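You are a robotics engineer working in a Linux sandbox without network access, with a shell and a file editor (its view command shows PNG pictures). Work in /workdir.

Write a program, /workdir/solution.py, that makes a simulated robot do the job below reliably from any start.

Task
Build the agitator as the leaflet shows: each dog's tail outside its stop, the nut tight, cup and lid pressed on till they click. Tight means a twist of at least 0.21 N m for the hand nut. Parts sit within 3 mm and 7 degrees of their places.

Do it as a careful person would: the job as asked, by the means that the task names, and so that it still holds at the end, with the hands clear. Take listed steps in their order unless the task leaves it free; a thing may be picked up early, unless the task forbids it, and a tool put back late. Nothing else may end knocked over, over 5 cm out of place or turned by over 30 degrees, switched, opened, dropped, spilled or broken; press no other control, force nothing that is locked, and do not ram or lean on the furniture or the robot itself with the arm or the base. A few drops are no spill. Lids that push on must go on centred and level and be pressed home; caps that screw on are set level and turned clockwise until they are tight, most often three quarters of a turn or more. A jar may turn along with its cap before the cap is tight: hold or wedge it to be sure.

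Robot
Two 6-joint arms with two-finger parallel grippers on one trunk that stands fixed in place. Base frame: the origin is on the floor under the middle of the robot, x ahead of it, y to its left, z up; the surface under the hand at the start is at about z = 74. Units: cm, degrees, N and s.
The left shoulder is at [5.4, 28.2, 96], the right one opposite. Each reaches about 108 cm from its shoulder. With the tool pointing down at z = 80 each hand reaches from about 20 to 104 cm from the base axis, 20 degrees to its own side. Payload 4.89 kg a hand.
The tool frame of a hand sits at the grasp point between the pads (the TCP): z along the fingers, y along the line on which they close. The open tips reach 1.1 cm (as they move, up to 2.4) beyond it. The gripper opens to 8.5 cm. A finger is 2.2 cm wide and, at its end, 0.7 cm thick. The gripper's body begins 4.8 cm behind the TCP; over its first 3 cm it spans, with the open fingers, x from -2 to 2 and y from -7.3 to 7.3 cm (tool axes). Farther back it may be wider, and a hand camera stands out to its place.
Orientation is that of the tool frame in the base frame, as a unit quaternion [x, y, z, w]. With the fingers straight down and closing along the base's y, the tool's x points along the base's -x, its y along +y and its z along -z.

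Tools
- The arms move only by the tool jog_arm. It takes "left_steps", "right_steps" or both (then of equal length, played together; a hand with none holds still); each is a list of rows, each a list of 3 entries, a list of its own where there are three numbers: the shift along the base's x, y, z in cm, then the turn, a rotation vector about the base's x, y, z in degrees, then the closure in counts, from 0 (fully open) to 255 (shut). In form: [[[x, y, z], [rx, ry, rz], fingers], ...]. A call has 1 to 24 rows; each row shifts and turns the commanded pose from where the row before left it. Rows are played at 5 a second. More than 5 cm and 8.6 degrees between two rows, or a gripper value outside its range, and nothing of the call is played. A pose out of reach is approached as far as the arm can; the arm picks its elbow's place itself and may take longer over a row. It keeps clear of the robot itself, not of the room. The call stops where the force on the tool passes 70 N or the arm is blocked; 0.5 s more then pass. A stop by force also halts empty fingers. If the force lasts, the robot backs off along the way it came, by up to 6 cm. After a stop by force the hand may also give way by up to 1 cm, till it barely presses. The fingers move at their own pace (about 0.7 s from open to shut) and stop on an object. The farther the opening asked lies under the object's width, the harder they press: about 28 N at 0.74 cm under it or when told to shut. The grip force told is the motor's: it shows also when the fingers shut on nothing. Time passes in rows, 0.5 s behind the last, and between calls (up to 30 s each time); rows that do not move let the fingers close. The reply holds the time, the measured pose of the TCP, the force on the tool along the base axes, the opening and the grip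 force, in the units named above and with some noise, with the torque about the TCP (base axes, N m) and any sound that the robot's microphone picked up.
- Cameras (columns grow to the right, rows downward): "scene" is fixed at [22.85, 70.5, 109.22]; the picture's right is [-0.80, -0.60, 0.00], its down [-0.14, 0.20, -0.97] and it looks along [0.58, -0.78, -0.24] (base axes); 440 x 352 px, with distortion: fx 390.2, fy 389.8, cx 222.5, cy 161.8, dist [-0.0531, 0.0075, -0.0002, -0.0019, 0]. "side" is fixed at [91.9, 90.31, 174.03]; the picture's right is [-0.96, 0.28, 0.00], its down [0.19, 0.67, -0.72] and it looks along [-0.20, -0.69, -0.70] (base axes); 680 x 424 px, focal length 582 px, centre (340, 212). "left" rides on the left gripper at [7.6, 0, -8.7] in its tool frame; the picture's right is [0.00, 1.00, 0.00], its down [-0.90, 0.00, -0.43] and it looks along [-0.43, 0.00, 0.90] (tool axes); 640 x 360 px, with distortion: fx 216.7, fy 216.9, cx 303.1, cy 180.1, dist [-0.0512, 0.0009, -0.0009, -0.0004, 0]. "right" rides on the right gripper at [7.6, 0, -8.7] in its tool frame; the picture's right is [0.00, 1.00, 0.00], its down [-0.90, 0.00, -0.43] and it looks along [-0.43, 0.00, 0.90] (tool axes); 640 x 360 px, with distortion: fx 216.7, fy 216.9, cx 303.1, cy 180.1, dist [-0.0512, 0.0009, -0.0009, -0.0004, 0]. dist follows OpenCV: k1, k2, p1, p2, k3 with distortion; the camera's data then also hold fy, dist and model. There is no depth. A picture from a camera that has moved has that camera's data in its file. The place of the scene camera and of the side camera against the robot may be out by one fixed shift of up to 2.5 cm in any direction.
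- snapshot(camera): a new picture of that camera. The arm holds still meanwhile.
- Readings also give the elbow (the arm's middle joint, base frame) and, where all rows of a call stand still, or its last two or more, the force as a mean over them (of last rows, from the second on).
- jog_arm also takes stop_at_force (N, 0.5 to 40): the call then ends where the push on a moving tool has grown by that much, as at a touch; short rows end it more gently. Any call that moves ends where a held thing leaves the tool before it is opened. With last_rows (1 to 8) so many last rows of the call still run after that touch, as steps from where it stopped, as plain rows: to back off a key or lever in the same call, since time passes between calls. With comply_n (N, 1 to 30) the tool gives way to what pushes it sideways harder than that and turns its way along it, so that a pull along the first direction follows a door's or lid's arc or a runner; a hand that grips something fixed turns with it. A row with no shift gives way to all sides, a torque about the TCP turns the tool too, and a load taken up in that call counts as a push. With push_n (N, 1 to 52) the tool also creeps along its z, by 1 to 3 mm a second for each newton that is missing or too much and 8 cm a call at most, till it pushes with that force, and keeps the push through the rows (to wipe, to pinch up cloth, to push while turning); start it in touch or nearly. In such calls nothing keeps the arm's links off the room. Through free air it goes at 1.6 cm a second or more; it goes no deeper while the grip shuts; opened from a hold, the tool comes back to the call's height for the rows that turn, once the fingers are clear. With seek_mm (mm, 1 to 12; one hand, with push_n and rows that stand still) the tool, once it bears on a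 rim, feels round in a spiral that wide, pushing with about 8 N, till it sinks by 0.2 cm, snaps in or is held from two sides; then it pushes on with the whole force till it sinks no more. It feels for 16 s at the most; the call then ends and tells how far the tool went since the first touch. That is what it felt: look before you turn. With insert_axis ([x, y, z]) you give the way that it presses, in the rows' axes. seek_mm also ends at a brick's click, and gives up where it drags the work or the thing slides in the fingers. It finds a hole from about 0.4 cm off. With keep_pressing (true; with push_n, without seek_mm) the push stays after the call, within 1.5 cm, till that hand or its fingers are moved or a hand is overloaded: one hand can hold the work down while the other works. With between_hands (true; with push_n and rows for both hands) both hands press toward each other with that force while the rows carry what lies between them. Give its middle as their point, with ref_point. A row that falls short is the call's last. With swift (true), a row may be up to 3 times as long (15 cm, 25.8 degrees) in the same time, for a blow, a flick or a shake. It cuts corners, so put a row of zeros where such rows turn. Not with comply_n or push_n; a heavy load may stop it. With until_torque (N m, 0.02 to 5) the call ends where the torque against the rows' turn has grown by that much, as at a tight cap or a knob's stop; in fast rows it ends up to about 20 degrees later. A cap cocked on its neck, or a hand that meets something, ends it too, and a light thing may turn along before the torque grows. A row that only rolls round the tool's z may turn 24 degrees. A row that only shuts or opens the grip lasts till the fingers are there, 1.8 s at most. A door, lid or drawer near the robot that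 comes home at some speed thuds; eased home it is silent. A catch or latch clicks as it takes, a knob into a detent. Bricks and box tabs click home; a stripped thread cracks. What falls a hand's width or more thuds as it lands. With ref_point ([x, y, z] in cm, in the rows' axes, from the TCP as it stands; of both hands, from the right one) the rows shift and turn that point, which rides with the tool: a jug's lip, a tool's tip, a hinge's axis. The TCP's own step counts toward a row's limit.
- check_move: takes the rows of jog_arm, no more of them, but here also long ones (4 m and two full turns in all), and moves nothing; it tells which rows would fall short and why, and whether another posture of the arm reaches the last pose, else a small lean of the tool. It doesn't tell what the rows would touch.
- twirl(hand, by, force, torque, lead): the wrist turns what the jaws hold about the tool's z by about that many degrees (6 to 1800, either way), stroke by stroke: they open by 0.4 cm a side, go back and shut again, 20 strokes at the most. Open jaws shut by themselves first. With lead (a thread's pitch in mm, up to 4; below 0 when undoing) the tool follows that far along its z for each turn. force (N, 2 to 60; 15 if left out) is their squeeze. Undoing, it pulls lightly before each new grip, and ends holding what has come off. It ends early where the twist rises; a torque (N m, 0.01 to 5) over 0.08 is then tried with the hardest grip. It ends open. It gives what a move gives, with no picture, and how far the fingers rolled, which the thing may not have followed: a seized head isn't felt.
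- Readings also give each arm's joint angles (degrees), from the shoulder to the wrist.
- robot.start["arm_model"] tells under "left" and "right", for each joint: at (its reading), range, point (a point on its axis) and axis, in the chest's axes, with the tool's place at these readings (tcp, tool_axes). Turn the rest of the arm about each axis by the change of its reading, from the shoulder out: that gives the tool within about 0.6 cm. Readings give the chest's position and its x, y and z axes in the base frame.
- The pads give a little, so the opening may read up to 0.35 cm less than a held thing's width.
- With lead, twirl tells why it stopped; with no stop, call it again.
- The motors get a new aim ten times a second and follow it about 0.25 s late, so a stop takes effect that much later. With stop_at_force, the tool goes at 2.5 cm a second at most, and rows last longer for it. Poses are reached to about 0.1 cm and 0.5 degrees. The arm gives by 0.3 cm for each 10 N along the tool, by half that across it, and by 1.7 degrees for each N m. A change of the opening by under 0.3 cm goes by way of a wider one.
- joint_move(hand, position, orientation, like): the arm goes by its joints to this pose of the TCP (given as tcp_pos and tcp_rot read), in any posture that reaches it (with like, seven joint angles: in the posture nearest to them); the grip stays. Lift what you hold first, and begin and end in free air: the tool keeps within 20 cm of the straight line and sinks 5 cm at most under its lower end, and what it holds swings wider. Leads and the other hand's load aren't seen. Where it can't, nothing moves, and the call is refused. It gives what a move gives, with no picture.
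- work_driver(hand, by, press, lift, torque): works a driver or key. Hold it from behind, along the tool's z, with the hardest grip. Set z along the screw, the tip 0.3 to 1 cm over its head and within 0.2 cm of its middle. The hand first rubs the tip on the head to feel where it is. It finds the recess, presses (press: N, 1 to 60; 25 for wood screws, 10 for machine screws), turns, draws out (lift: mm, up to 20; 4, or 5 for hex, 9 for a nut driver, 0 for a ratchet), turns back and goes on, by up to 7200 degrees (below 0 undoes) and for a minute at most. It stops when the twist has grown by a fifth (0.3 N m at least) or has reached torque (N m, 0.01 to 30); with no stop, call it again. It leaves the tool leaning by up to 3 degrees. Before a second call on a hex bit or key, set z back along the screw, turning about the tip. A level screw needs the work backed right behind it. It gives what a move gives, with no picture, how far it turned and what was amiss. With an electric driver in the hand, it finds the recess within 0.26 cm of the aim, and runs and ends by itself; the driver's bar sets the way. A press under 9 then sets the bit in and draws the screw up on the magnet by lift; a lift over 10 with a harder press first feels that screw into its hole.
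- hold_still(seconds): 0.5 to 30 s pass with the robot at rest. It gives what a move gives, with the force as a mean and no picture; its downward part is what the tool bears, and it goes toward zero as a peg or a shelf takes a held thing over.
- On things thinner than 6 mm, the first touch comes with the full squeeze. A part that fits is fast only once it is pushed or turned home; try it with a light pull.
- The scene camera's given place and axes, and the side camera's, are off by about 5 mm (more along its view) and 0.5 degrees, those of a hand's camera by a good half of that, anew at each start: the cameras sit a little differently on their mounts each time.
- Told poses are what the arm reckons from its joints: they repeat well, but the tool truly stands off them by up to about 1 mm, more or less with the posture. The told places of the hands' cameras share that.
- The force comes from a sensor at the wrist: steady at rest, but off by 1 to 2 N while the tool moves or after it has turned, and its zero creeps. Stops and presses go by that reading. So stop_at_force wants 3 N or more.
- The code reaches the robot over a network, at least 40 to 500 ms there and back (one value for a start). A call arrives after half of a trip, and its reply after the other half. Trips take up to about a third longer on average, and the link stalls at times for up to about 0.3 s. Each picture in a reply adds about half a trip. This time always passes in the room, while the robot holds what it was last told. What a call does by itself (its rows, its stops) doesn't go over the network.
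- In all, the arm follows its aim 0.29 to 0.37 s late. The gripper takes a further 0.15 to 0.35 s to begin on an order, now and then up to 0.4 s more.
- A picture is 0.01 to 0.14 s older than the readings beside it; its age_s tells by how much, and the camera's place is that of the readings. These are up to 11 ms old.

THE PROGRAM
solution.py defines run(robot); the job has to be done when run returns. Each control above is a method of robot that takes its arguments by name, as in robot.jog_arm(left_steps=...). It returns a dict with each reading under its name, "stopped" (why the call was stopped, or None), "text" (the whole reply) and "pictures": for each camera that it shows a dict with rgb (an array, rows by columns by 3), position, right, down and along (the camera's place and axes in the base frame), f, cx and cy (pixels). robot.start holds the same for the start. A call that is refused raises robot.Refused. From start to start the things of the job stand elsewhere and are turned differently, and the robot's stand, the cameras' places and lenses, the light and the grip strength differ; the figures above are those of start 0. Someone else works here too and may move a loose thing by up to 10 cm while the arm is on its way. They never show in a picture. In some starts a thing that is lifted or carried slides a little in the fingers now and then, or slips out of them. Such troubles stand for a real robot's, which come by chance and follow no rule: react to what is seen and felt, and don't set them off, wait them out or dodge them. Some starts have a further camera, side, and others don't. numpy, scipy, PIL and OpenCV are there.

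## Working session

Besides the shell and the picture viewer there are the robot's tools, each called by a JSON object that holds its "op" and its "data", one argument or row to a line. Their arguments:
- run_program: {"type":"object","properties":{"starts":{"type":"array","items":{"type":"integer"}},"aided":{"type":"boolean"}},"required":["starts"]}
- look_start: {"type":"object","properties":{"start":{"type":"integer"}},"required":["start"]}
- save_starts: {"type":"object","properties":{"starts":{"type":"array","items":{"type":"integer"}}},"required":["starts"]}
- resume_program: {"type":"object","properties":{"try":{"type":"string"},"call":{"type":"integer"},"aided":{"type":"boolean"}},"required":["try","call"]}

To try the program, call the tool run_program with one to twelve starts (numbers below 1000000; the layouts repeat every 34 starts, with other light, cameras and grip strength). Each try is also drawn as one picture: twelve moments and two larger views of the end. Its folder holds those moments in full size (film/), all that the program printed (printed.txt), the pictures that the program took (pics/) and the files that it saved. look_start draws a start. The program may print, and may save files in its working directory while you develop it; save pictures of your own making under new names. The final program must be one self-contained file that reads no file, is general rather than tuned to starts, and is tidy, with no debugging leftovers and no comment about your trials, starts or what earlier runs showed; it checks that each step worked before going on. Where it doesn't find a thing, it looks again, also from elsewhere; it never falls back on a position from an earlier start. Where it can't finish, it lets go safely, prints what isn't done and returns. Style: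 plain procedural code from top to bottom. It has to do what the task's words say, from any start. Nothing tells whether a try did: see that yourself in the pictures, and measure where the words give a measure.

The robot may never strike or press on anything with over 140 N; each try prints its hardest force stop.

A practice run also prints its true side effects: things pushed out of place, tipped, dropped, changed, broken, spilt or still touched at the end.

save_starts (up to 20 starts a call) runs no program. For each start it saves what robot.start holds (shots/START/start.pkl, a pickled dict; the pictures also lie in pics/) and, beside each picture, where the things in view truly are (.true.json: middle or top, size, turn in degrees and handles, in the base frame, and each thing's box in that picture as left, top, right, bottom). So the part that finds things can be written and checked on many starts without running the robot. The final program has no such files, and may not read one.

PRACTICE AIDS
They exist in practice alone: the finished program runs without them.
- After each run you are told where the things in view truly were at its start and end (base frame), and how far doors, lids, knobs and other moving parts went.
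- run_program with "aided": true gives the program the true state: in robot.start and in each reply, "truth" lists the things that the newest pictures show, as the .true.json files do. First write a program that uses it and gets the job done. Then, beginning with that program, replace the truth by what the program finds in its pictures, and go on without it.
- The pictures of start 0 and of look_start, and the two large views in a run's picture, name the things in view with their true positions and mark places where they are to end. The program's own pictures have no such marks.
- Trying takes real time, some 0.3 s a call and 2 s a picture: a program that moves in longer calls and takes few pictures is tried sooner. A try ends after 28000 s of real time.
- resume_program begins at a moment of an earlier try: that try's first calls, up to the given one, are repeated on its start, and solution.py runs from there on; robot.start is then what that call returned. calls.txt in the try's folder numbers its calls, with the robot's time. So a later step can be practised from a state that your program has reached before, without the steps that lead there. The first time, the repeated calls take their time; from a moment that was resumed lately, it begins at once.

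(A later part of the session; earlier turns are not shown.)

```bash
cd /workdir && cat src/a_model.py src/b_vision.py
```

```text
"""Builds the agitator: ring, auger, cam, four dogs, disc, nut, cup and lid."""
import cv2
import numpy as np
from scipy.spatial.transform import Rotation

UP = np.array([0.0, 0.0, 1.0])
FLIP = np.diag([-1.0, 1.0, -1.0])
HANDS = ("left", "right")
state = {}


class Trouble(Exception):
    """A step did not work."""


# ---------------------------------------------------------------- geometry

def turn(vector):
    return Rotation.from_rotvec(vector, degrees=True).as_matrix()


def turn_z(angle):
    c, s = np.cos(np.radians(angle)), np.sin(np.radians(angle))
    return np.array([[c, -s, 0.0], [s, c, 0.0], [0.0, 0.0, 1.0]])


def turn_vector(matrix):
    return Rotation.from_matrix(matrix).as_rotvec(degrees=True)


def wrap(angle, period=360.0):
    return (angle + period / 2) % period - period / 2


def bearing(vector):
    return float(np.degrees(np.arctan2(vector[1], vector[0])))


def flat_distance(a, b):
    return float(np.hypot(a[0] - b[0], a[1] - b[1]))


def yaw_of(matrix):
    return bearing([matrix[0, 0] + matrix[1, 1], matrix[1, 0] - matrix[0, 1]])


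def tilt_of(matrix):
    return float(np.degrees(np.arccos(min(1.0, matrix[2, 2]))))


def tool_rotation(heading, lean):
    """Fingers down, their tips leaning towards the heading; the camera is then behind them."""
    return turn_z(heading) @ turn([0.0, -lean, 0.0]) @ FLIP


# ---------------------------------------------------------------- shapes (cm)

def circle(radius, x=0.0, y=0.0, start=0.0, end=360.0):
    """Points of an outline and their outward normals; a radius below 0 makes a hole."""
    count = int(np.clip(abs(radius) * 20, 10, 72))
    angles = np.radians(np.linspace(start, end, count, endpoint=False))
    normals = np.stack([np.cos(angles), np.sin(angles)], 1)
    return np.array([x, y]) + abs(radius) * normals, np.sign(radius) * normals


def polyline(corners, spacing=0.25):
    points, normals = [], []
    for a, b in zip(np.array(corners[:-1]), np.array(corners[1:])):
        length = np.linalg.norm(b - a)
        count = int(length / spacing) + 2
        points.append(np.linspace(a, b, count))
        normals.append(np.tile([(b - a)[1] / length, -(b - a)[0] / length], (count, 1)))
    return np.vstack(points), np.vstack(normals)


def square(half):
    corners = [(half, half), (-half, half), (-half, -half), (half, -half), (half, half)]
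    return polyline(corners if half > 0 else corners[::-1])


def quarters(points):
    return [np.array(points) @ turn_z(90 * k).T for k in range(4)]


STUD_TOP, PIN_RADIUS, PIN_TOP, PLATE_TOP, DOG_HEIGHT, TAIL_ANGLE = 23.8, 2.6, 1.55, 0.4, 1.8, 67.0
PINS = quarters([PIN_RADIUS, 0.0, 0.0])
HEAD = circle(0.6, start=48, end=325)
TAIL = polyline([(0.45, -0.42), (1.78, -0.155), (1.78, 0.155), (0.45, 0.42)], 0.2)
FINS = [line @ turn_z(45).T for side in (-0.25, 0.25)
        for ends in ([(3.4, side, 8.53), (5.8, side, 6.29)], [(6.3, side, 5.87), (10.2, side, 2.93)])
        for line in quarters(ends + [(0.03, side, 0)])]

# walls: (outline, top, bottom or None); lines: straight edges (end, end, side from which they show);
# solids, and bulk that the camera can see past: upright tubes (x, y, inner radius, outer radius, bottom, top)
SHAPES = {
    "base": dict(
        walls=[(circle(11.18), 0.45, None), (circle(3.0), 9.6, None), (circle(1.69), 18.85, 9.6),
               (square(0.68), 20.2, 19.1), (circle(0.385), 23.65, 20.25)],
        lines=FINS,
        solids=[(0, 0, 0, 11.18, 0, 0.45), (0, 0, 0, 3.0, 0, 9.6), (0, 0, 0, 1.69, 9.6, 18.85),
                (0, 0, 0, 0.68, 18.85, 20.2), (0, 0, 0, 0.385, 20.2, 23.8)],
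        bulk=[(0, 0, 0, r, 0, top) for r, top in ((11.2, 3.5), (9.5, 5.0), (7.5, 7.0), (5.0, 9.0), (1.69, 19.1))]),
    "ring": dict(
        walls=[(circle(2.88), 0.85, 0.0), (circle(-1.81), 0.85, 0.0)],
        solids=[(0, 0, 1.81, 2.88, 0, 0.85)]),
    "auger": dict(
        walls=[(circle(4.38), 9.65, 8.2), (circle(-4.0), 9.65, 8.5), (circle(-1.73), 8.5, None)],
        solids=[(0, 0, 4.0, 4.38, 8.5, 9.65), (0, 0, 1.73, 4.38, 8.2, 8.5), (0, 0, 1.73, 3.3, 0, 8.2)],
        bulk=[(0, 0, 0, 4.55, 0, 8.0)]),
    "cam": dict(
        walls=[(circle(3.79), PLATE_TOP, 0.0), (square(1.045), 1.4, PLATE_TOP), (square(-0.74), 1.4, None)]
        + [(circle(0.19, x, y), PIN_TOP, PLATE_TOP) for x, y, _ in PINS],
        solids=[(0, 0, 0, 3.79, 0, PLATE_TOP), (0, 0, 0, 1.045, PLATE_TOP, 1.4)]
        + [(x, y, 0, 0.19, PLATE_TOP, PIN_TOP) for x, y, _ in PINS]),
    "dog": dict(
        walls=[((np.vstack([HEAD[0], TAIL[0]]), np.vstack([HEAD[1], TAIL[1]])), DOG_HEIGHT, 0.0),
               (circle(-0.245), DOG_HEIGHT, None)],
        solids=[(x, 0, 0, r, 0, DOG_HEIGHT) for x, r in ((0, 0.6), (0.7, 0.36), (1.2, 0.26), (1.6, 0.18))]),
    "disc": dict(
        walls=[(circle(3.69), 1.0, None), (circle(1.25), 2.15, 1.0), (circle(-0.41), 2.18, None)],
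        solids=[(0, 0, 0, 3.69, 0.7, 1.0), (0, 0, 0, 1.25, 1.0, 2.15)]),
    "nut": dict(
        walls=[(circle(1.39), 1.5, 0.0), (circle(-0.4), 1.5, None)],
        solids=[(0, 0, 0, 1.39, 0, 1.5)]),
    "cup": dict(
        walls=[(circle(4.73), 8.45, 0.0), (circle(-4.41), 8.45, 5.4)],
        solids=[(0, 0, 4.41, 4.73, 0, 8.45), (0, 0, 0, 4.73, 5.0, 5.4)]),
    "lid": dict(
        walls=[(circle(4.745), 0.88, None), (circle(1.3), 2.3, 0.88)],
        solids=[(0, 0, 0, 4.745, 0.5, 0.88), (0, 0, 0, 1.3, 0.88, 2.3)]),
    "rest": dict(
        walls=[(circle(1.47), 0.75, 0.0), (circle(-1.0), 0.75, 0.0)],
        solids=[(0, 0, 0, 1.47, 0, 0.75)]),
    "leaflet": dict(
        walls=[], solids=[],
        lines=[np.array(ends + [UP]) for ends in ([(0, -21, 0), (0, 21, 0)], [(0, -21, 0), (9.65, -21, 26.5)],
                                                  [(0, 21, 0), (9.65, 21, 26.5)])]),
}


def new_thing(kind, position, yaw=0.0):
    """A thing's position is the middle of its underside; a dog's x axis runs along its tail."""
    state["named"] = state.get("named", 0) + 1
    return dict(name=state["named"], kind=kind, pos=np.array(position, float), rot=turn_z(yaw), place="table")


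def fingertip(width):
    """How far the fingertips stand beyond the TCP at this opening."""
    return float(np.sqrt(33.05 - (width / 2 - 0.57) ** 2) - 3.29)


def gripper_pieces(width):
    """Convex pieces of the gripper: a polygon in the tool's y and z, and a half width along x."""
    a, t = width / 2, fingertip(width)
    knee_y, knee_z = 6.3 + 0.07 * width, -6.3 - 0.28 * width
    side = [([(a, t), (a + 0.72, t), (a + 0.72, t - 3.75), (a, t - 3.75)], 1.1),
            ([(a + 0.7, t - 1.5), (a + 1.15, t - 1.5), (a + 1.4, t - 4.2), (a + 0.7, t - 4.2)], 1.3),
            ([(a + 0.1, t - 3.9), (a + 1.3, t - 4.0), (a + 3.1, t - 4.7), (a + 3.1, t - 5.4), (a + 0.1, t - 5.0)], 1.2),
            ([(a + 0.1, t - 4.9), (a + 1.3, t - 4.9), (2.0, -7.7), (0.7, -7.7)], 1.95),
            ([(a + 3.1, t - 4.9), (a + 1.5, t - 5.0), (knee_y - 2.2, knee_z), (knee_y, knee_z)], 1.0)]
    pieces = [(np.array(corners) * [sign, 1], half) for corners, half in side for sign in (1, -1)]
    return pieces + [(np.array([(-3.0, -5.9), (3.0, -5.9), (3.6, -8.0), (-3.6, -8.0)]), 3.2)]


# ---------------------------------------------------------------- pictures

def make_view(picture, hand):
    image = cv2.GaussianBlur(picture["rgb"].astype(np.float32), (0, 0), 0.7)
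    gx, gy = (cv2.Sobel(image, -1, *order, scale=0.125) for order in ((1, 0), (0, 1)))
    power = (gx * gx + gy * gy).sum(2)
    noise = float(np.median(power)) + 0.05
    grain = np.dstack([(gx * gx - gy * gy).sum(2), 2 * (gx * gy).sum(2)]) / (power + 8 * noise)[..., None]
    view = dict(hand=hand, image=image, grain=grain, noise=np.sqrt(noise), lens=picture,
                pos=np.array(picture["position"], float),
                rot=np.array([picture["right"], picture["down"], picture["along"]], float).T,
                tool=tool_pose(hand), width=opening(hand))
    view["free"] = finger_mask(view)
    return view


def camera_pose(view):
    error = state["camera_error"][view["hand"]]
    return view["pos"] + view["rot"] @ error[:3], view["rot"] @ turn(error[3:])


def to_pixels(view, local):
    lens = view["lens"]
    depth = np.maximum(local[..., 2], 0.5)
    x, y = np.clip(local[..., 0] / depth, -2.3, 2.3), np.clip(local[..., 1] / depth, -1.4, 1.4)
    k1, k2, p1, p2, k3 = map(float, lens.get("dist", [0] * 5))
    r = x * x + y * y
    scale = 1 + r * (k1 + r * (k2 + r * k3))
    return np.stack([lens["f"] * (x * scale + 2 * p1 * x * y + p2 * (r + 2 * x * x)) + lens["cx"],
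                     lens.get("fy", lens["f"]) * (y * scale + p1 * (r + 2 * y * y) + 2 * p2 * x * y) + lens["cy"]], -1)


def project(view, points):
    position, rotation = camera_pose(view)
    return to_pixels(view, (points - position) @ rotation)


def sample(image, pixels, method=cv2.INTER_LINEAR):
    return cv2.remap(image, pixels.astype(np.float32), None, method)


def finger_mask(view):
    """1 where the picture shows the room, 0 on the gripper and at the border."""
    position, rotation = view["tool"]
    free = np.zeros(view["image"].shape[:2], np.uint8)
    free[1:-1, 1:-1] = 1
    for corners, half in gripper_pieces(view["width"]):
        points = np.array([(x, y, z) for x in (-half, half) for y, z in corners])
        pixels = project(view, position + points @ rotation.T)
        cv2.fillConvexPoly(free, cv2.convexHull(np.round(pixels).astype(np.int32)), 0)
    return cv2.erode(free, np.ones((7, 7), np.uint8)).astype(np.float32)


def model_edges(kind, eye):
    """Points and directions of the edges that face an eye, in the thing's own frame."""
    points, directions = [], []

    def add_line(a, b, spacing):
        count = int(np.clip(np.linalg.norm(b - a) / spacing, 2, 20))
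        points.append(a + np.outer((np.arange(count) + 1) / (count + 1), b - a))
        directions.append(np.tile((b - a) / np.linalg.norm(b - a), (count, 1)))

    for (outline, normals), top, bottom in SHAPES[kind]["walls"]:
        facing = ((eye[:2] - outline) * normals).sum(1)
        along = np.stack([-normals[:, 1], normals[:, 0], 0 * facing], 1)
        rims = [(top, (facing > 0) | (eye[2] > top))] + ([] if bottom is None else [(bottom, facing > 0)])
        for height, shown in rims:
            points.append(np.insert(outline[shown], 2, height, axis=1))
            directions.append(along[shown])
        if bottom is not None:
            for i in np.flatnonzero((facing > 0) != np.roll(facing > 0, 1)):
                spot = outline[i] + (outline[i - 1] - outline[i]) * facing[i] / (facing[i] - facing[i - 1])
                add_line(np.append(spot, bottom), np.append(spot, top), 0.3)
    for a, b, side in SHAPES[kind].get("lines", []):
        if (eye - a) @ side > 0:
            add_line(a, b, 0.8)
    return np.vstack(points), np.vstack(directions)


def hidden(points, eye, things):
    """Which points lie behind one of the things."""
    result = np.zeros(len(points), bool)
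    for thing in things:
        start = (points - thing["pos"]) @ thing["rot"]
        ray = (eye - points) @ thing["rot"]
        rise = np.where(abs(ray[:, 2]) < 1e-6, 1e-6, ray[:, 2])
        for x, y, inner, outer, bottom, top in SHAPES[thing["kind"]]["solids"]:
            ends = np.clip([(bottom + 0.03 - start[:, 2]) / rise, (top - 0.03 - start[:, 2]) / rise], 0, 1)
            enter, leave = ends.min(0), ends.max(0)
            offset = start[:, :2] - (x, y)
            nearest = np.clip(-(offset * ray[:, :2]).sum(1) / (ray[:, :2] ** 2).sum(1).clip(1e-9), enter, leave)
            radii = [np.hypot(*(offset + s[:, None] * ray[:, :2]).T) for s in (nearest, enter, leave)]
            result |= (leave > enter) & (radii[0] < outer - 0.04) & (np.maximum(*radii[1:]) > inner + 0.04)
    return result


def visible_edges(view, group):
    """The edges of a group of things that a view should show, in the base frame."""
    eye = camera_pose(view)[0]
    points, directions = [], []
    for thing in group:
        p, d = model_edges(thing["kind"], (eye - thing["pos"]) @ thing["rot"])
        points.append(thing["pos"] + p @ thing["rot"].T)
        directions.append(d @ thing["rot"].T)
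    points, directions = np.vstack(points), np.vstack(directions)
    others = [t for t in state["things"] if t["place"] != "lost" and all(t["name"] != g["name"] for g in group)]
    shown = sample(view["free"], project(view, points)[None])[0] > 0.9
    shown &= ~hidden(points, eye, list(group) + others)
    return points[shown], directions[shown]


def pixel_normals(view, points, directions):
    pixels = project(view, points)
    along = project(view, points + 0.02 * directions) - pixels
    along /= np.linalg.norm(along, axis=1).clip(1e-9)[:, None]
    return pixels, np.stack([-along[:, 1], along[:, 0]], 1)


def find_edges(view, pixels, normals, reach):
    """How far along each normal the best edge lies (pixels), and how clear it is (0 to 1)."""
    steps = np.arange(-reach - 1, reach + 1.01, 0.25)
    line = pixels[:, None] + steps[None, :, None] * normals[:, None]
    along = normals[:, None, ::-1] * [1, -1]
    profile = sum(sample(view["image"], line + k * along, cv2.INTER_CUBIC) for k in (-0.9, 0, 0.9)) / 3
    slope = np.linalg.norm(profile[:, 4:] - profile[:, :-4], axis=2)
    steps = steps[3:-3]
    peaks = (slope[:, 1:-1] >= slope[:, 2:]) & (slope[:, 1:-1] >= slope[:, :-2])
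    merit = np.sqrt(slope[:, 1:-1]) * peaks * np.exp(-0.5 * (steps / reach) ** 2)
    best, rows = merit.argmax(1), np.arange(len(pixels))
    before, peak, after = (slope[rows, best + k] for k in range(3))
    offsets = steps[best] + 0.25 * np.clip(0.5 * (before - after) / np.minimum(before - 2 * peak + after, -1e-6), -1, 1)
    return offsets, (merit.max(1) > 0) * peak ** 3 / (peak ** 3 + (3.5 * view["noise"]) ** 3)


def pivot_of(group):
    """A group turns about its first member, a held part about the place where it is gripped."""
    return group[0]["pos"] + (group[0]["rot"] @ group[0]["grip"] if group[0]["place"] == "hand" else 0)


def displace(group, change):
    """Shifts (cm) and turns (degrees) a group of things."""
    pivot, rotation = pivot_of(group), turn(change[3:])
    for thing in group:
        thing["pos"] = pivot + change[:3] + rotation @ (thing["pos"] - pivot)
        thing["rot"] = rotation @ thing["rot"]


def moved(group, change):
    """A displaced copy of a group."""
    copy = [dict(thing) for thing in group]
    displace(copy, change)
    return copy


def fit(views, groups, freedom, reaches=(3, 2, 1.5, 1.5), camera_freedom=(0,) * 6):
    """Moves the groups, and the camera on its mount, until their edges lie on those in the views.

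    The freedoms are the expected errors: three in cm and three in degrees."""
    spread = np.concatenate([np.tile(freedom, len(groups)), camera_freedom]).astype(float)
    total = np.zeros(len(spread))
    for reach in reaches:
        rows, offsets, clarity = [np.zeros((0, len(spread)))], [[]], [[]]
        for view in views:
            eye, axes = camera_pose(view)
            for k, group in enumerate(groups):
                points, directions = visible_edges(view, group)
                if len(points) < 6:
                    continue
                pixels, normals = pixel_normals(view, points, directions)
                local = (points - eye) @ axes
                slope = np.stack([((to_pixels(view, local + 0.01 * axis) - pixels) * normals).sum(1) / 0.01
                                  for axis in np.eye(3)], 1)
                row = np.zeros((len(points), len(spread)))
                row[:, 6 * k:6 * k + 3] = slope @ axes.T
                row[:, 6 * k + 3:6 * k + 6] = np.radians(np.cross(points - pivot_of(group), slope @ axes.T))
                row[:, -6:] = np.hstack([-slope, np.radians(np.cross(slope, local))])
                offset, clear = find_edges(view, pixels, normals, reach)
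                rows.append(row * spread)
                offsets.append(offset)
                clarity.append(clear)
        rows, offsets, clarity = np.vstack(rows), np.concatenate(offsets), np.concatenate(clarity)
        step = np.zeros(len(spread))
        for _ in range(6):
            weights = clarity / (1 + ((offsets - rows @ step) / (0.3 * reach)) ** 2)
            step = np.linalg.solve(rows.T @ (rows * weights[:, None]) + np.eye(len(spread)),
                                   rows.T @ (weights * offsets) - total)
        total += step
        for k, group in enumerate(groups):
            displace(group, (step * spread)[6 * k:6 * k + 6])
        state["camera_error"][views[0]["hand"]] += (step * spread)[-6:]


def agreement(view, group):
    """The share of a group's expected edges that the view shows, and how many were expected."""
    points, directions = visible_edges(view, group)
    if len(points) < 6:
        return 0.0, 0
    offsets, clarity = find_edges(view, *pixel_normals(view, points, directions), 2.5)
    return float(np.mean(clarity * np.exp(-0.5 * (offsets / 0.7) ** 2))), len(points)


def scan(views, group, changes):
    """A rough score for each of many small changes of a group's pose."""
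    pivot, score, count = pivot_of(group), np.zeros(len(changes)), 15
    rotations = turn(changes[:, 3:]).transpose(0, 2, 1) if changes[:, 3:].any() else np.eye(3)
    for view in views:
        points, directions = (a[::1 + len(a) // 90] for a in visible_edges(view, group))
        if len(points) < 6:
            continue
        normals = pixel_normals(view, points, directions)[1]
        wanted = np.stack([normals[:, 0] ** 2 - normals[:, 1] ** 2, 2 * normals.prod(1)], 1)
        eye, axes = camera_pose(view)
        local = (points - pivot) @ (rotations @ axes) + ((pivot - eye + changes[:, :3]) @ axes)[:, None]
        pixels = to_pixels(view, local.astype(np.float32))
        score += ((sample(view["grain"], pixels) * wanted).sum(2) * sample(view["free"], pixels)).sum(1)
        count += len(points)
    return score / count


def level_grid(span, spacing):
    steps = np.arange(-round(span / spacing), round(span / spacing) + 1) * spacing
    return np.array([(x, y, 0, 0, 0, 0) for x in steps for y in steps], float)


def follow(view, group, changes, freedom, tries=1):
    """Fits a group from where it was expected and from the likeliest changes; keeps the best."""
    score, starts = scan([view], group, changes), [np.zeros(6)]
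    scale = np.ptp(changes, axis=0).clip(1e-6)
    for _ in range(tries):
        starts.append(changes[score.argmax()])
        score[np.linalg.norm((changes - starts[-1]) / scale, axis=1) < 0.25] = -1
    results = []
    for start in starts:
        trial = moved(group, start)
        fit([view], [trial], freedom)
        results.append((agreement(view, trial)[0] - 0.02 * start.any(), trial))
    for thing, found in zip(group, max(results, key=lambda result: result[0])[1]):
        thing.update(found)
    return agreement(view, group)[0]
```

```bash
cd /workdir && cat src/c_arm.py src/d_plan.py
```

```text
# ---------------------------------------------------------------- the arms

def read_arm(start, hand):
    """The lengths of an arm, from the robot's own model."""
    model, chest = start["arm_model"][hand], np.array(start["chest axes"])
    points = start["chest position"] + np.array(model["point"] + [model["tcp"]]) @ chest
    axes = np.array(model["axis"]) @ chest
    knuckle = (points[6] - points[5]) @ axes[5]
    wrist = points[5] + knuckle * axes[5]
    span = sum(np.linalg.norm(np.cross(points[b] - points[a], axes[1])) for a, b in ((1, 3), (3, 4)))
    return dict(root=points[0], span=span, offset=(wrist - points[0]) @ axes[1], knuckle=abs(knuckle),
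                tool=np.linalg.norm(points[7] - wrist))


def posture(hand, position, rotation):
    """For a tool pose: the reach to spare (cm), the wrist's roll (degrees) and the wrist's joints."""
    arm = state["arms"][hand]
    wrist = position - arm["tool"] * rotation[:, 2]
    distance = max(flat_distance(wrist, arm["root"]), 20.0)
    side = turn_z(bearing(wrist - arm["root"]) - np.degrees(np.arcsin(arm["offset"] / distance)))[:, 1]
    out = np.cross(rotation[:, 2], side)
    out /= np.linalg.norm(out)
    knuckle = wrist - arm["knuckle"] * out
    bend = knuckle - arm["offset"] * side
    roll = bearing([-out @ rotation[:, 0], -out @ rotation[:, 1]])
    return arm["span"] - np.linalg.norm(bend - arm["root"]), roll, np.array([wrist, knuckle, bend])


def spare_reach(hand, position, rotation):
    spare, roll, _ = posture(hand, position, rotation)
    return spare if abs(roll) < 160 else -1.0


def outward(hand, position):
    return bearing(position - state["arms"][hand]["root"])


def other_hand(hand):
    return HANDS[hand == "left"]


def tool_pose(hand):
    reading = state["reading"]
    return np.array(reading[hand + "_tcp_pos"], float), Rotation.from_quat(reading[hand + "_tcp_rot"]).as_matrix()


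def opening(hand):
    return state["reading"][hand + "_gripper_width"]


def order(name, **arguments):
    """Gives the robot an order and keeps its readings; a held part rides with the tool."""
    reply = getattr(state["robot"], name)(**arguments)
    if "left_tcp_pos" in reply:
        state["reading"] = reply
    if state["held"]:
        hand, part, offset, rotation = state["held"]
        position, axes = tool_pose(hand)
        part["pos"], part["rot"] = position + axes @ offset, axes @ rotation
    return reply


def note_held(hand, part):
    position, axes = tool_pose(hand)
    state["held"] = (hand, part, (part["pos"] - position) @ axes, axes.T @ part["rot"])
    part["place"] = "hand"


def look(hand):
    return make_view(order("snapshot", camera=hand)["pictures"][hand], hand)


def play(hand, steps, **options):
    """Plays steps (shift, turn); returns why they were stopped, or None."""
    rows = [[np.round(shift, 4).tolist(), np.round(spin, 4).tolist(), state["closure"][hand]] for shift, spin in steps]
    for first in range(0, len(rows), 24):
        stopped = order("jog_arm", **{hand + "_steps": rows[first:first + 24]}, **options)["stopped"]
        if stopped:
            return stopped
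    return None


def move(hand, poses, stride=4.0, **options):
    """Goes through the poses in straight lines, turning the way that the wrist's range allows."""
    def heading_and_tilt(position, rotation):
        heading = outward(hand, position) + wrap(yaw_of(rotation @ FLIP) - outward(hand, position))
        return heading, turn_z(-heading) @ rotation @ FLIP

    steps = []
    for (p0, r0), (p1, r1) in zip([tool_pose(hand)] + poses, poses):
        (h0, t0), (h1, t1) = heading_and_tilt(p0, r0), heading_and_tilt(p1, r1)
        tilt = turn_vector(t0.T @ t1)
        count = int(max(np.linalg.norm(p1 - p0) / stride, (abs(h1 - h0) + np.linalg.norm(tilt)) / 8.2)) + 1
        rotations = [turn_z(h0 + s * (h1 - h0)) @ t0 @ turn(s * tilt) for s in np.linspace(0, 1, count + 1)]
        steps += [((p1 - p0) / count, turn_vector(b @ a.T)) for a, b in zip(rotations, rotations[1:])]
    return play(hand, steps, **options)


def move_freely(hand, poses, stride=4.0):
    stopped = move(hand, poses, stride)
    if stopped:
        raise Trouble(stopped)


def shift(hand, vector, stride=4.0, **options):
    count = int(np.linalg.norm(vector) / stride) + 1
    return play(hand, [(np.array(vector) / count, np.zeros(3))] * count, **options)


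def settle(hand, position, rotation, tolerance=0.04, tries=4):
    """Moves until the readings agree with the pose; the arm itself stops a little off."""
    for attempt in range(tries):
        now, axes = tool_pose(hand)
        if flat_distance(now, position) < tolerance and abs(now[2] - position[2]) < 0.15 \
                and np.linalg.norm(turn_vector(rotation @ axes.T)) < 0.8:
            return
        gain = 0.7 if attempt else 1.0
        move_freely(hand, [(now + gain * (position - now), turn(gain * turn_vector(rotation @ axes.T)) @ axes)], 2.0)


def set_opening(hand, width):
    state["closure"][hand] = int(np.clip(round((8.52 - width) / 0.0335), 0, 255))
    play(hand, [(np.zeros(3), np.zeros(3))] * 2)


def travel_height(rotation):
    """The TCP's height at which the fingers and what they hold pass over everything."""
    top = max([state["board"] + 24.5] + [t["pos"][2] + 10.5 for t in state["things"]
                                         if t["kind"] == "cup" and t["place"] == "built"])
    hang = 3.0 if not state["held"] else max(3.0, -(rotation @ state["held"][2])[2])
    return top + 1.0 + hang


def travel(hand, position, rotation):
    """Goes up, across and down to a pose, after the other hand has made room."""
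    if state["busy"] == other_hand(hand):
        park(other_hand(hand))
    state["busy"] = hand
    now, axes = tool_pose(hand)
    height = max(travel_height(rotation), travel_height(axes))
    poses = [(np.array([*now[:2], height]), axes)] if now[2] < height - 0.5 else []
    if position[2] < height - 0.5:
        poses.append((np.array([*position[:2], height]), rotation))
    move_freely(hand, poses + [(position, rotation)])


def wall_gap(hand, position, rotation):
    """How far inside the end of the bench the wrist's joints stay."""
    spot, normal = state["wall"]
    return float(((posture(hand, position, rotation)[2] - spot) @ normal).min())


def park_pose(hand):
    """A pose drawn back and aside from the base, as far as the wall allows."""
    for swing in range(45, -1, -3):
        aside = outward(hand, state["middle"]) + (swing if hand == "left" else -swing)
        position = state["arms"][hand]["root"] + 46 * turn_z(aside)[:, 0]
        position[2] = state["board"] + 36
        if wall_gap(hand, position, tool_rotation(aside, 0)) > 8:
            break
    return position, tool_rotation(aside, 0)


def park(hand):
    state["busy"] = hand
    travel(hand, *state["parks"][hand])
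    state["busy"] = None


def note_wall(spot, yaw):
    state["wall"] = (np.array(spot, float), turn_z(yaw)[:, 1])
    state["parks"] = {hand: park_pose(hand) for hand in HANDS}
    state["parked"] = {}
    for hand, pose in state["parks"].items():
        joints = posture(hand, *pose)[2]
        state["parked"][other_hand(hand)] = np.vstack([joints, (joints[0] + state["arms"][hand]["root"]) / 2])[:, :2]


def has_room(hand, position, rotation):
    """Whether the wrist keeps clear of the wall and of the other, parked arm."""
    joints = np.vstack([posture(hand, position, rotation)[2], position])[:, None, :2]
    return wall_gap(hand, position, rotation) > 3 and np.linalg.norm(joints - state["parked"][hand], axis=2).min() > 16


# ---------------------------------------------------------------- room for the gripper

def gripper_balls(width):
    """Balls (x, y, z, radius) in the tool's frame that stand for the gripper and its camera."""
    key = round(width, 1)
    if key not in state["balls"]:
        balls = [(7.6, y, -8.9, 2.0) for y in (-0.6, 0.6)] + [(5.0, 0, -10.0, 1.8), (0, 0, -11, 4.2), (0, 0, -16, 4.5)]
        balls += [(-4.0, y, z, 1.5) for y in (-1, 1) for z in (-7.3, -9.7)]
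        balls += [(x, y, -5.7, 0.9) for x in (-2, -1, 0, 1, 2) for y in (-2, -1, 0, 1, 2)]
        for corners, half in gripper_pieces(key):
            outline = polyline(np.vstack([corners, corners[:1]]), 0.7)[0]
            balls += [(x, y, z, 0) for y, z in np.unique(outline, axis=0) for x in np.linspace(-half, half, int(half * 2) + 3)]
        state["balls"][key] = np.array(balls)
    return state["balls"][key]


def placed_balls(hand, position, rotation, width):
    balls = gripper_balls(width)
    centres = np.vstack([position + balls[:, :3] @ rotation.T, posture(hand, position, rotation)[2]])
    return centres, np.append(balls[:, 3], [6.5] * 3)


def clearance(hand, position, rotation, width, things):
    """The least gap between the hand, come down from above to this pose, and the things."""
    centres, radii = placed_balls(hand, position, rotation, width)
    least = (centres[:, 2] - radii)[radii > 0].min() - state["board"] - 0.5
    for thing in things:
        if flat_distance(thing["pos"], position) > (60 if thing["kind"] in ("base", "leaflet") else 20):
            continue
        x, y, z = ((centres - thing["pos"]) @ thing["rot"]).T
        if thing["kind"] == "leaflet":
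            slope = (abs(x - 9.65) - 9.65) * 0.94 + z * 0.342
            least = min(least, (np.maximum.reduce([slope, abs(y) - 21, z - 26.5]) - radii).min())
        for cx, cy, inner, outer, _, top in SHAPES[thing["kind"]]["solids"] + SHAPES[thing["kind"]].get("bulk", []):
            radial = np.hypot(x - cx, y - cy)
            beside = np.maximum(radial - outer, inner - radial) if inner else radial - outer
            least = min(least, (np.maximum(beside, z - top) - radii).min())
    return least


# ---------------------------------------------------------------- choosing a grasp

# low: height of the pads' lowest corner on the part; gap: how much wider the fingers open for it;
# ways: (tool heading against the part's own, None for any; part's offset ahead and sideways; width)
GRIPS = {
    "ring": dict(low=0.12, gap=1.6, ways=[(None, 0, 0, 5.76)]),
    "auger": dict(low=8.65, gap=1.6, ways=[(None, 0, side * 4.15, 0.5) for side in (1, -1)]),
    "cam": dict(low=0.6, gap=0.6, ways=[(90 * k, 0, 0, 2.1) for k in range(4)]),
    "dog": dict(low=1.1, gap=1.2, ways=[(180 * k + off, 0, 0, 1.2) for k in (0, 1) for off in (0, -12, 12)]
                + [(90 * side, 0, side * 0.59, 2.38) for side in (1, -1)]),
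    "disc": dict(low=1.12, gap=1.6, ways=[(None, 0, 0, 2.56)]),
    "nut": dict(low=0.15, gap=1.6, ways=[(None, 0, 0, 2.76)]),
    "cup": dict(low=6.2, gap=2.0, ways=[(None, 0, side * 4.53, 0.44) for side in (1, -1)]),
    "lid": dict(low=1.05, gap=1.6, ways=[(None, 0, 0, 2.6)]),
}
# heights over the board of each part's underside: where it first meets its seat, and where it ends
ENTRY = dict(ring=19.1, auger=19.1, cam=20.25, dog=20.65, disc=23.8, nut=23.8, cup=20.15, lid=28.0)
SEAT = dict(ring=9.6, auger=10.45, cam=19.05, dog=19.45, disc=20.45, nut=22.65, cup=19.55, lid=27.4)
LEANS = (0, 5, 10, 15, 20, 25, 30, 35, 40, -10, -20, -30)
LET_GO = 0.55


def standing(kind=None, but=None):
    return [t for t in state["things"] if t["place"] in ("table", "built") and t is not but and kind in (None, t["kind"])]


def the(kind):
    return next(t for t in state["things"] if t["kind"] == kind)


def assembly():
    return [the("base")] + [t for t in state["things"] if t["place"] == "built" and t["kind"] != "base"]


def grasp_pose(kind, way, lean, spot, heading):
    """The tool's pose for holding a part that stands upright at a spot."""
    _, ahead, aside, width = way
    rotation = tool_rotation(heading, lean)
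    across = np.clip(0.03 * lean, -0.8, 0.8)
    touch = spot + turn_z(heading) @ [-ahead, -aside, GRIPS[kind]["low"] + (1.1 - abs(across)) * np.sin(np.radians(abs(lean)))]
    return touch - rotation @ [across, 0, fingertip(width)], rotation


def pose_cost(hand, pose, rise, width, things, room):
    """How awkward a pose is that the hand comes down to from so much higher; None if it is impossible."""
    position, rotation = pose
    spare = min(spare_reach(hand, position + lift * UP, rotation) for lift in (0, rise))
    if spare < 0.8 or not has_room(hand, position, rotation):
        return None
    gap = clearance(hand, position, rotation, width, things) if things else room
    if gap < 0.25 * room:
        return None
    roll = abs(posture(hand, position, rotation)[1])
    return 4 * max(0, 5 - spare) + 40 * max(0, 1 - gap / room) + 0.03 * roll + 0.2 * max(0, roll - 130)


def best_heading(hand, kind, way, lean, spot, yaws, picking, things):
    """The least awkward heading, and its cost, for holding a part at a spot with one of these yaws."""
    grip = GRIPS[kind]
    headings = outward(hand, spot) + np.arange(-150, 151, 15) if way[0] is None else np.add(yaws, way[0])
    rise = state["board"] + (35.5 if kind == "lid" and the("cup")["place"] == "built" else 25.5) - spot[2]
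    options = []
    for heading in headings:
        cost = pose_cost(hand, grasp_pose(kind, way, lean, spot, heading), max(rise, 1.0),
                         way[3] + (grip["gap"] if picking else LET_GO), things, 1.2 if picking else 0.3)
        if cost is not None:
            options.append((cost, heading))
    return min(options, default=None)


def plan_grasps(part, targets):
    """For each target (spot, yaws) the best way to take the part there, or None."""
    kind, plans = part["kind"], [None] * len(targets)
    others = standing(but=part)
    for hand in state["hands"]:
        for way in GRIPS[kind]["ways"]:
            for lean in LEANS:
                effort = 0.3 * abs(lean) + 0.03 * max(0, abs(lean) - 20) ** 2 + (15 if kind == "dog" and way[2] else 0)
                effort += 0.3 * abs(wrap(way[0] or 0, 90))
                if all(plan and plan["cost"] < effort for plan in plans):
                    continue
                pick = best_heading(hand, kind, way, lean, part["pos"], [yaw_of(part["rot"])], True, others)
                for k, (spot, yaws) in enumerate(targets if pick else []):
                    put = best_heading(hand, kind, way, lean, spot, yaws, False, others)
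                    if put and (not plans[k] or effort + pick[0] + put[0] < plans[k]["cost"]):
                        plans[k] = dict(cost=effort + pick[0] + put[0], hand=hand, way=way, lean=lean,
                                        pick=pick[1], put=put[1], target=k)
    return plans


def upright_hand(spot, swing):
    """The hand that reaches a spot with the least lean, while it swings so far each way, and its rotation."""
    options = [(lean, -spare, hand) for hand in state["hands"] for lean in range(0, 41, 2)
               for spare in [spare_reach(hand, spot, tool_rotation(outward(hand, spot) + swing, lean))] if spare > 1.5]
    if not options:
        raise Trouble("the base is out of reach")
    lean, _, hand = min(options)
    return hand, tool_rotation(outward(hand, spot), lean)
```

```bash
cd /workdir && cat src/e_find.py src/f_steps.py
```

```text
# ---------------------------------------------------------------- finding the things

# the round edges (radius, height) that give each kind away, in the order in which they are sought
RIMS = dict(base=[(11.18, 0.45)], cup=[(4.6, 8.45)], auger=[(4.38, 9.65), (1.73, 8.5)], lid=[(4.745, 0.88)],
            disc=[(3.69, 1.0), (1.25, 2.15)], cam=[(3.79, 0.4), (0.85, 1.4)], ring=[(2.88, 0.85), (1.81, 0.85)],
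            rest=[(1.47, 0.75), (1.0, 0.75)], nut=[(1.39, 1.5), (1.39, 0.0)], dog=[(0.6, 1.8)])
# where the hands look from, about the base: ahead, aside, heading, lean
LOOKOUTS = ((-4, 14, 0, 0), (-8, 8, -10, 30), (-8, 22, -70, 20), (-6, 32, 20, -15), (-6, 22, 80, 15), (-12, 20, 140, 0))
CAMERA_PLAY = (0.4, 0.4, 0.4, 0.5, 0.5, 0.5)
CELL = 0.25


def level_map(centre, forward, ahead, aside):
    """The points of a level map; its columns run forward, its rows to the left."""
    x, y = np.meshgrid(np.arange(-ahead, ahead, CELL), np.arange(-aside, aside, CELL))
    return (centre + np.dstack([x, y, 0 * x]) @ turn_z(forward).T).astype(np.float32)


def from_above(view, points):
    pixels = project(view, points)
    return sample(view["image"], pixels), sample(view["free"], pixels)


def rim_map(views, points, kind, blur):
    """How well the views show the round edges of a kind at each place."""
    score = 0
    for radius, height in RIMS[kind]:
        grain, seen = 0, 0
        for view in views:
            image, free = from_above(view, points + height * UP)
            gx, gy = (cv2.Sobel(image, -1, *order, scale=0.125) for order in ((1, 0), (0, 1)))
            weight = free / ((gx * gx + gy * gy).sum(2) + 8 * view["noise"] ** 2)
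            grain = grain + np.dstack([(gx * gx - gy * gy).sum(2), 2 * (gx * gy).sum(2)]) * weight[..., None]
            seen = seen + free
        count = int((radius + 3 * blur) / CELL) + 1
        x, y = np.mgrid[-count:count + 1, -count:count + 1][::-1] * CELL
        band = np.exp(-0.5 * ((np.hypot(x, y) - radius) / blur) ** 2)
        band, angle = band / band.sum(), 2 * np.arctan2(y, x)
        match = sum(cv2.filter2D(grain[..., k], -1, band * wave(angle)) for k, wave in enumerate((np.cos, np.sin)))
        score = score + match / (cv2.filter2D(seen, -1, band) + 1.5)
    return score / len(RIMS[kind])


def colour_map(views, points):
    """The mean colour at each place, as a multiple of the board's."""
    board = level_map(state["middle"], state["forward"], 15, 40)[::4, ::4]
    total, seen = np.full(points.shape, 0.1), 0.1
    for view in views:
        plain, shown = from_above(view, board)
        if shown.sum() > 200:
            image, free = from_above(view, points)
            total += image / (np.median(plain[shown > 0.9], axis=0) + 2) * free[..., None]
            seen = seen + free[..., None]
    return (total / seen).astype(np.float32)


def peaks(score, points, count):
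    best = (score == cv2.dilate(score, np.ones((7, 7)))) & (score > 0)
    return points[best][np.argsort(-score[best])[:count]]


def free_places(points, radius):
    """Where a part of this radius would not stand in a thing that is known."""
    free = np.ones(points.shape[:2], bool)
    for thing in standing():
        x, y, _ = np.moveaxis((points - thing["pos"]) @ thing["rot"], 2, 0)
        if thing["kind"] == "leaflet":
            free &= (x < 0.5 - radius) | (abs(y) > 20.5 + radius)
        else:
            free &= np.hypot(x, y) > max(solid[3] for solid in SHAPES[thing["kind"]]["solids"]) + radius - 0.4
    return free


def merit(views, group):
    """The share of a group's edges that the views show, all in all."""
    shares, counts = np.array([agreement(view, group) for view in views]).T
    return float(shares @ counts / (counts.sum() + 20))


def settle_on(views, group, slack, reaches=(3, 2, 1.5)):
    """Turns and shifts a group on the board until it suits the nearest views; returns its merit."""
    views = sorted(views, key=lambda view: np.linalg.norm(view["pos"] - group[0]["pos"]))[:8]
    period = dict(base=90, cam=90, dog=360).get(group[0]["kind"])
    if period:
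        options, shifts = [], level_grid(slack, 0.15)
        for yaw in np.arange(-12, 12) * period / 24:
            score = scan(views, moved(group, np.array([0, 0, 0, 0, 0, yaw])), shifts)
            options.append((score.max(), *shifts[score.argmax(), :5], yaw))
        displace(group, np.array(max(options)[1:]))
    fit(views, [group], (0.5, 0.5, 0, 0, 0, 5), reaches)
    return merit(views, group)


def find_base(views, points):
    """Moves the base, with what is built on it, to where the views show it; returns whether they do."""
    best, group = 0.25, assembly()
    for spot in peaks(rim_map(views, points, "base", 0.5), points, 3):
        trial = moved(group, np.array([*(spot - group[0]["pos"])[:2], 0, 0, 0, 0]))
        score = settle_on(views, trial, 0.3, (7, 5, 3, 2))
        if score > best:
            best = score
            for thing, found in zip(group, trial):
                thing.update(found)
    return best > 0.25


def find_strip(values, points, low, high, rim):
    """The place and yaw at which a box of the map stands out most over a wider box; and by how much."""
    cells, options = np.dstack(np.mgrid[-100:101, -100:101][::-1] * CELL), []
    for yaw in range(-16, 17):
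        spots = cells @ turn_z(yaw)[:2, :2]
        strip = ((spots > low) & (spots < high)).all(2)
        border = ((spots > np.add(low, rim[:2])) & (spots < np.add(high, rim[2:]))).all(2) & ~strip
        contrast = cv2.filter2D(values, -1, strip / strip.sum() - border / border.sum())
        options.append((contrast.max(), state["forward"] + yaw, tuple(points.reshape(-1, 3)[contrast.argmax()])))
    return max(options)


def find_leaflet(views, points):
    """The leaflet's foot shows as a long bright strip."""
    bright = np.where(free_places(points, 1.0), np.minimum(colour_map(views, points)[..., 0], 2.0), 1.0)
    _, yaw, spot = find_strip(bright, points, (0, -21), (3, 21), (-3, -3, 0, 3))
    leaflet = new_thing("leaflet", spot, yaw)
    fit(views, [[leaflet]], (1, 1, 0, 0, 0, 2), (8, 5, 3, 2))
    return leaflet


def find_wall(views):
    """A wall stands where the green bench ends on the right."""
    points = level_map(state["middle"] + turn_z(state["forward"]) @ [0, -60, -1], state["forward"], 35, 25)
    colour = colour_map(views, points)
    green = np.clip(2 * colour[..., 1] / (colour[..., 0] + colour[..., 2]) - 1, 0, 0.25)
    contrast, yaw, spot = find_strip(green, points, (-16, 0), (16, 3), (0, -3, 0, 0))
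    if contrast > 0.08:
        note_wall(spot, yaw)


def find_parts(views, points):
    """Finds the parts that lie on the board, the large ones first; their colours sort out the small ones."""
    colour = cv2.GaussianBlur(colour_map(views, points + 1.2 * UP), (0, 0), 1.5)
    orange = (colour[..., 0] - colour[..., 2]) / (colour[..., 0] + colour[..., 2])
    hints = dict(dog=orange - 0.15, rest=cv2.blur(orange, (11, 11)) > 0.04, nut=colour[..., 0] < 0.8)
    for kind in list(RIMS)[1:]:
        wanted = 4 if kind == "dog" else 1
        if len(standing(kind)) == wanted:
            continue
        score = hints.get(kind, 1) * free_places(points, RIMS[kind][0][0])
        if kind != "dog":
            score = score * rim_map(views, points, kind, 0.15)
        found = [new_thing(kind, spot) for spot in peaks(score, points, wanted + 3)]
        merits = [settle_on(views, [part], 0.75 if kind == "dog" else 0.15) for part in found]
        if "debug" in state: state["debug"](kind, found, merits)
        for k in np.argsort(merits)[::-1]:
            if merits[k] > (0.55 if kind == "rest" else 0.33) and len(standing(kind)) < wanted \
                    and all(flat_distance(found[k]["pos"], other["pos"]) > 1.1 for other in standing(kind)):
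                state["things"].append(found[k])


def look_round(variation):
    """Pictures of the whole board, from other places for each variation."""
    views = []
    for own, side in zip(HANDS, (1, -1)):
        hand = own if own in state["hands"] else state["hands"][0]
        for k, (ahead, aside, heading, lean) in enumerate(LOOKOUTS):
            position = state["middle"] + turn_z(state["forward"]) @ [ahead, side * aside, 0]
            position += min(variation, 2) * 3.0 * turn_z(137.5 * (variation + k))[:, 0]
            position[2] = travel_height(FLIP) + 0.5
            rotation = tool_rotation(outward(hand, position) + side * heading, lean)
            for _ in range(40):
                if spare_reach(hand, position, rotation) < 3:
                    position -= turn_z(outward(hand, position))[:, 0]
            travel(hand, position, rotation)
            views.append(look(hand))
    return views


def calibrate(views, groups, lift=0.0):
    """Finds how each hand's camera sits on its mount, from things seen from several sides."""
    for reaches in ((7, 5, 3), (3, 2, 1.5)):
        for hand in state["hands"]:
            fit([view for view in views if view["hand"] == hand], groups, (0.4, 0.4, lift, 0, 0, 2), reaches, CAMERA_PLAY)


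def locate_base(start):
    """Finds the base roughly: in the first pictures, or else by looking out from higher up."""
    views = [make_view(start["pictures"][hand], hand) for hand in HANDS]
    centre = np.mean([tool_pose(hand)[0] for hand in HANDS], axis=0)
    centre[2], forward = state["board"], bearing(centre)
    base = new_thing("base", centre, forward)
    state["things"] = [base]
    points = level_map(centre + 15 * turn_z(forward)[:, 0], forward, 50, 80)
    for swing in (0, -25, 25, None):
        if find_base(views, points):
            state.update(middle=base["pos"].copy(), forward=bearing(base["pos"]))
            state["hands"] = [hand for hand in HANDS if can_serve(hand)]
            note_wall(base["pos"] - 54 * turn_z(state["forward"])[:, 1], state["forward"])
            return
        if swing is not None:
            views = []
            for hand in HANDS:
                position = state["arms"][hand]["root"] + 52 * turn_z(forward + swing)[:, 0]
                position[2] = state["board"] + 38
                move_freely(hand, [(position, tool_rotation(forward + swing, 10))])
                views.append(look(hand))
    raise Trouble("the base is not to be seen")


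def can_serve(hand):
    return spare_reach(hand, state["middle"] + 28 * UP, tool_rotation(outward(hand, state["middle"]), 40)) > 1


def feel_height(base):
    """Touches the top of the stud, which tells how high the board lies."""
    top = base["pos"] + STUD_TOP * UP
    hand, rotation = upright_hand(top + 6 * UP, 0)
    slope = np.tan(np.radians(tilt_of(rotation @ FLIP)))
    state["closure"][hand] = 255
    position = top - fingertip(0) * rotation[:, 2] + 0.3 * slope * UP
    travel(hand, position + 2.5 * UP, rotation)
    settle(hand, position + 1.5 * UP, rotation, 0.1, 2)
    touched = shift(hand, -3.0 * UP, 0.1, stop_at_force=4)
    error = tool_pose(hand)[0][2] - position[2]
    shift(hand, 3.0 * UP)
    if not touched:
        raise Trouble("the stud is not where it was seen")
    state["board"] = base["pos"][2] = state["middle"][2] = base["pos"][2] + error


# ---------------------------------------------------------------- taking and placing a part

ON_BOARD = (0.5, 0.5, 0.02, 0, 0, 5)
IN_HAND = (0.2, 0.2, 0.04, 1.5, 1.5, 3)
NEARBY = level_grid(0.6, 0.06)


def pick(part, plan):
    hand, kind, way, lean = plan["hand"], part["kind"], plan["way"], plan["lean"]

    def grasp():
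        heading = plan["pick"] if way[0] is None else yaw_of(part["rot"]) + way[0]
        return grasp_pose(kind, way, lean, part["pos"], heading)

    state["closure"][hand] = int((8.52 - way[3] - GRIPS[kind]["gap"]) / 0.0335)
    position, rotation = grasp()
    travel(hand, position + 6 * UP, rotation)
    views = [look(hand)]
    if follow(views[0], [part], NEARBY, ON_BOARD) < 0.3:
        raise Trouble(f"the {kind} is not where it was")
    position, rotation = grasp()
    move_freely(hand, [(position + 2.2 * UP, rotation)])
    views.append(look(hand))
    fit(views, [[part]], (0.5, 0.5, 0.1, 0, 0, 5), (2, 1.5))
    if agreement(views[1], [part])[0] < 0.25:
        raise Trouble(f"the {kind} is not where it was")
    position, rotation = grasp()
    settle(hand, position + 2.2 * UP, rotation, 0.07, 2)
    shift(hand, (position[2] - tool_pose(hand)[0][2]) * UP, 0.3, stop_at_force=6)
    if tool_pose(hand)[0][2] > position[2] + 0.3:
        raise Trouble(f"the fingers met something over the {kind}")
    set_opening(hand, -1)
    if abs(opening(hand) - way[3]) > 0.3:
        raise Trouble(f"the fingers did not get the {kind}")
    now, axes = tool_pose(hand)
    part["pos"] += ((now - grasp()[0]) @ axes[:, 1]) * axes[:, 1]
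    if way[0] is not None and way[0] % 90 == 0:
        part["rot"] = turn_z(yaw_of(axes @ FLIP) - way[0])
    part["grip"] = (now + (fingertip(way[3]) - 0.4) * axes[:, 2] - part["pos"]) @ part["rot"]
    note_held(hand, part)
    shift(hand, 1.0 * UP, 0.5)
    watch_held(look(hand))


def watch_held(view):
    hand, part = state["held"][:2]
    axes = tool_pose(hand)[1]
    slips = np.random.default_rng(0).normal(size=(2500, 6)) * (0.12, 0.03, 0.08, 1.0, 2.5, 3.0)
    seen = follow(view, [part], np.hstack([slips[:, :3] @ axes.T, slips[:, 3:] @ axes.T]), IN_HAND, 3)
    note_held(hand, part)
    return seen


def pose_for(spot, yaw):
    """The tool's pose that stands the held part upright at a spot."""
    _, _, offset, rotation = state["held"]
    axes = turn_z(yaw) @ rotation.T
    return spot - axes @ offset, axes


def target_of(kind, pin, height):
    """Where a part belongs, at a height over the board, and the yaw that it needs (None for any)."""
    base = the("base")
    if kind == "dog":
        cam = the("cam")
        spot, yaw = cam["pos"] + cam["rot"] @ PINS[pin], yaw_of(cam["rot"]) + 90 * pin + TAIL_ANGLE
    else:
        spot, yaw = base["pos"], yaw_of(base["rot"]) if kind == "cam" else None
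    return np.array([*spot[:2], base["pos"][2] + height]), yaw


def aim(part, pin, height, aside=(0, 0, 0)):
    spot, yaw = target_of(part["kind"], pin, height)
    now = yaw_of(part["rot"])
    return pose_for(spot + aside, now if yaw is None else now + wrap(yaw - now, 360 if part["kind"] == "dog" else 90))


def check_both(hand, part):
    view = look(hand)
    if follow(view, assembly(), NEARBY, (0.5, 0.5, 0.1, 0, 0, 2)) < 0.25:
        raise Trouble("the base is not where it was")
    if part["kind"] == "dog":
        fit([view], [[the("cam")]], (0.05, 0.05, 0.03, 0, 0, 2), (2, 1.5, 1.5))
    watch_held(view)


def height_of(part):
    return part["pos"][2] - the("base")["pos"][2]


def lower(hand, part, height, stride, force=5):
    return shift(hand, (height - height_of(part)) * UP, stride, stop_at_force=force)


def bring(part, plan):
    """Carries the held part over its seat."""
    hand, kind, pin = plan["hand"], part["kind"], plan["target"]
    spot = target_of(kind, pin, max(ENTRY[kind], 23.8) + 1.5)[0]
    axes = tool_pose(hand)[1]
    travel(hand, *pose_for(spot, yaw_of(part["rot"]) + plan["put"] - yaw_of(axes @ FLIP)))
    check_both(hand, part)
    move_freely(hand, [aim(part, pin, height_of(part))], 1.0)
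    if lower(hand, part, ENTRY[kind] + 0.5, 0.5, 6):
        raise Trouble(f"the {kind} met something on its way down")


def insert(part, plan, depth):
    """Lowers the held part into its seat; where it stands on the edge, it tries again a little aside."""
    hand, kind, pin = plan["hand"], part["kind"], plan["target"]
    for attempt in range(14):
        if attempt % 3 == 0:
            check_both(hand, part)
        aside = 0.05 * np.sqrt(max(0, attempt - 1)) * turn_z(137.5 * attempt)[:, 0]
        settle(hand, *aim(part, pin, ENTRY[kind] + 0.4, aside), 0.04 if kind == "dog" else 0.06)
        if not lower(hand, part, ENTRY[kind] - depth, 0.1, 4) or height_of(part) < ENTRY[kind] - 0.6 * depth:
            return
        shift(hand, (ENTRY[kind] + 0.4 - height_of(part)) * UP)
    raise Trouble(f"the {kind} does not go on")


def let_go(hand, part, place):
    state["held"] = None
    part["place"] = place
    set_opening(hand, opening(hand) + LET_GO)


def mount(part, targets):
    kind = part["kind"]
    plan = min((p for p in plan_grasps(part, targets) if p), key=lambda p: p["cost"])
    hand = plan["hand"]
    pick(part, plan)
    bring(part, plan)
    insert(part, plan, 0.6)
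```

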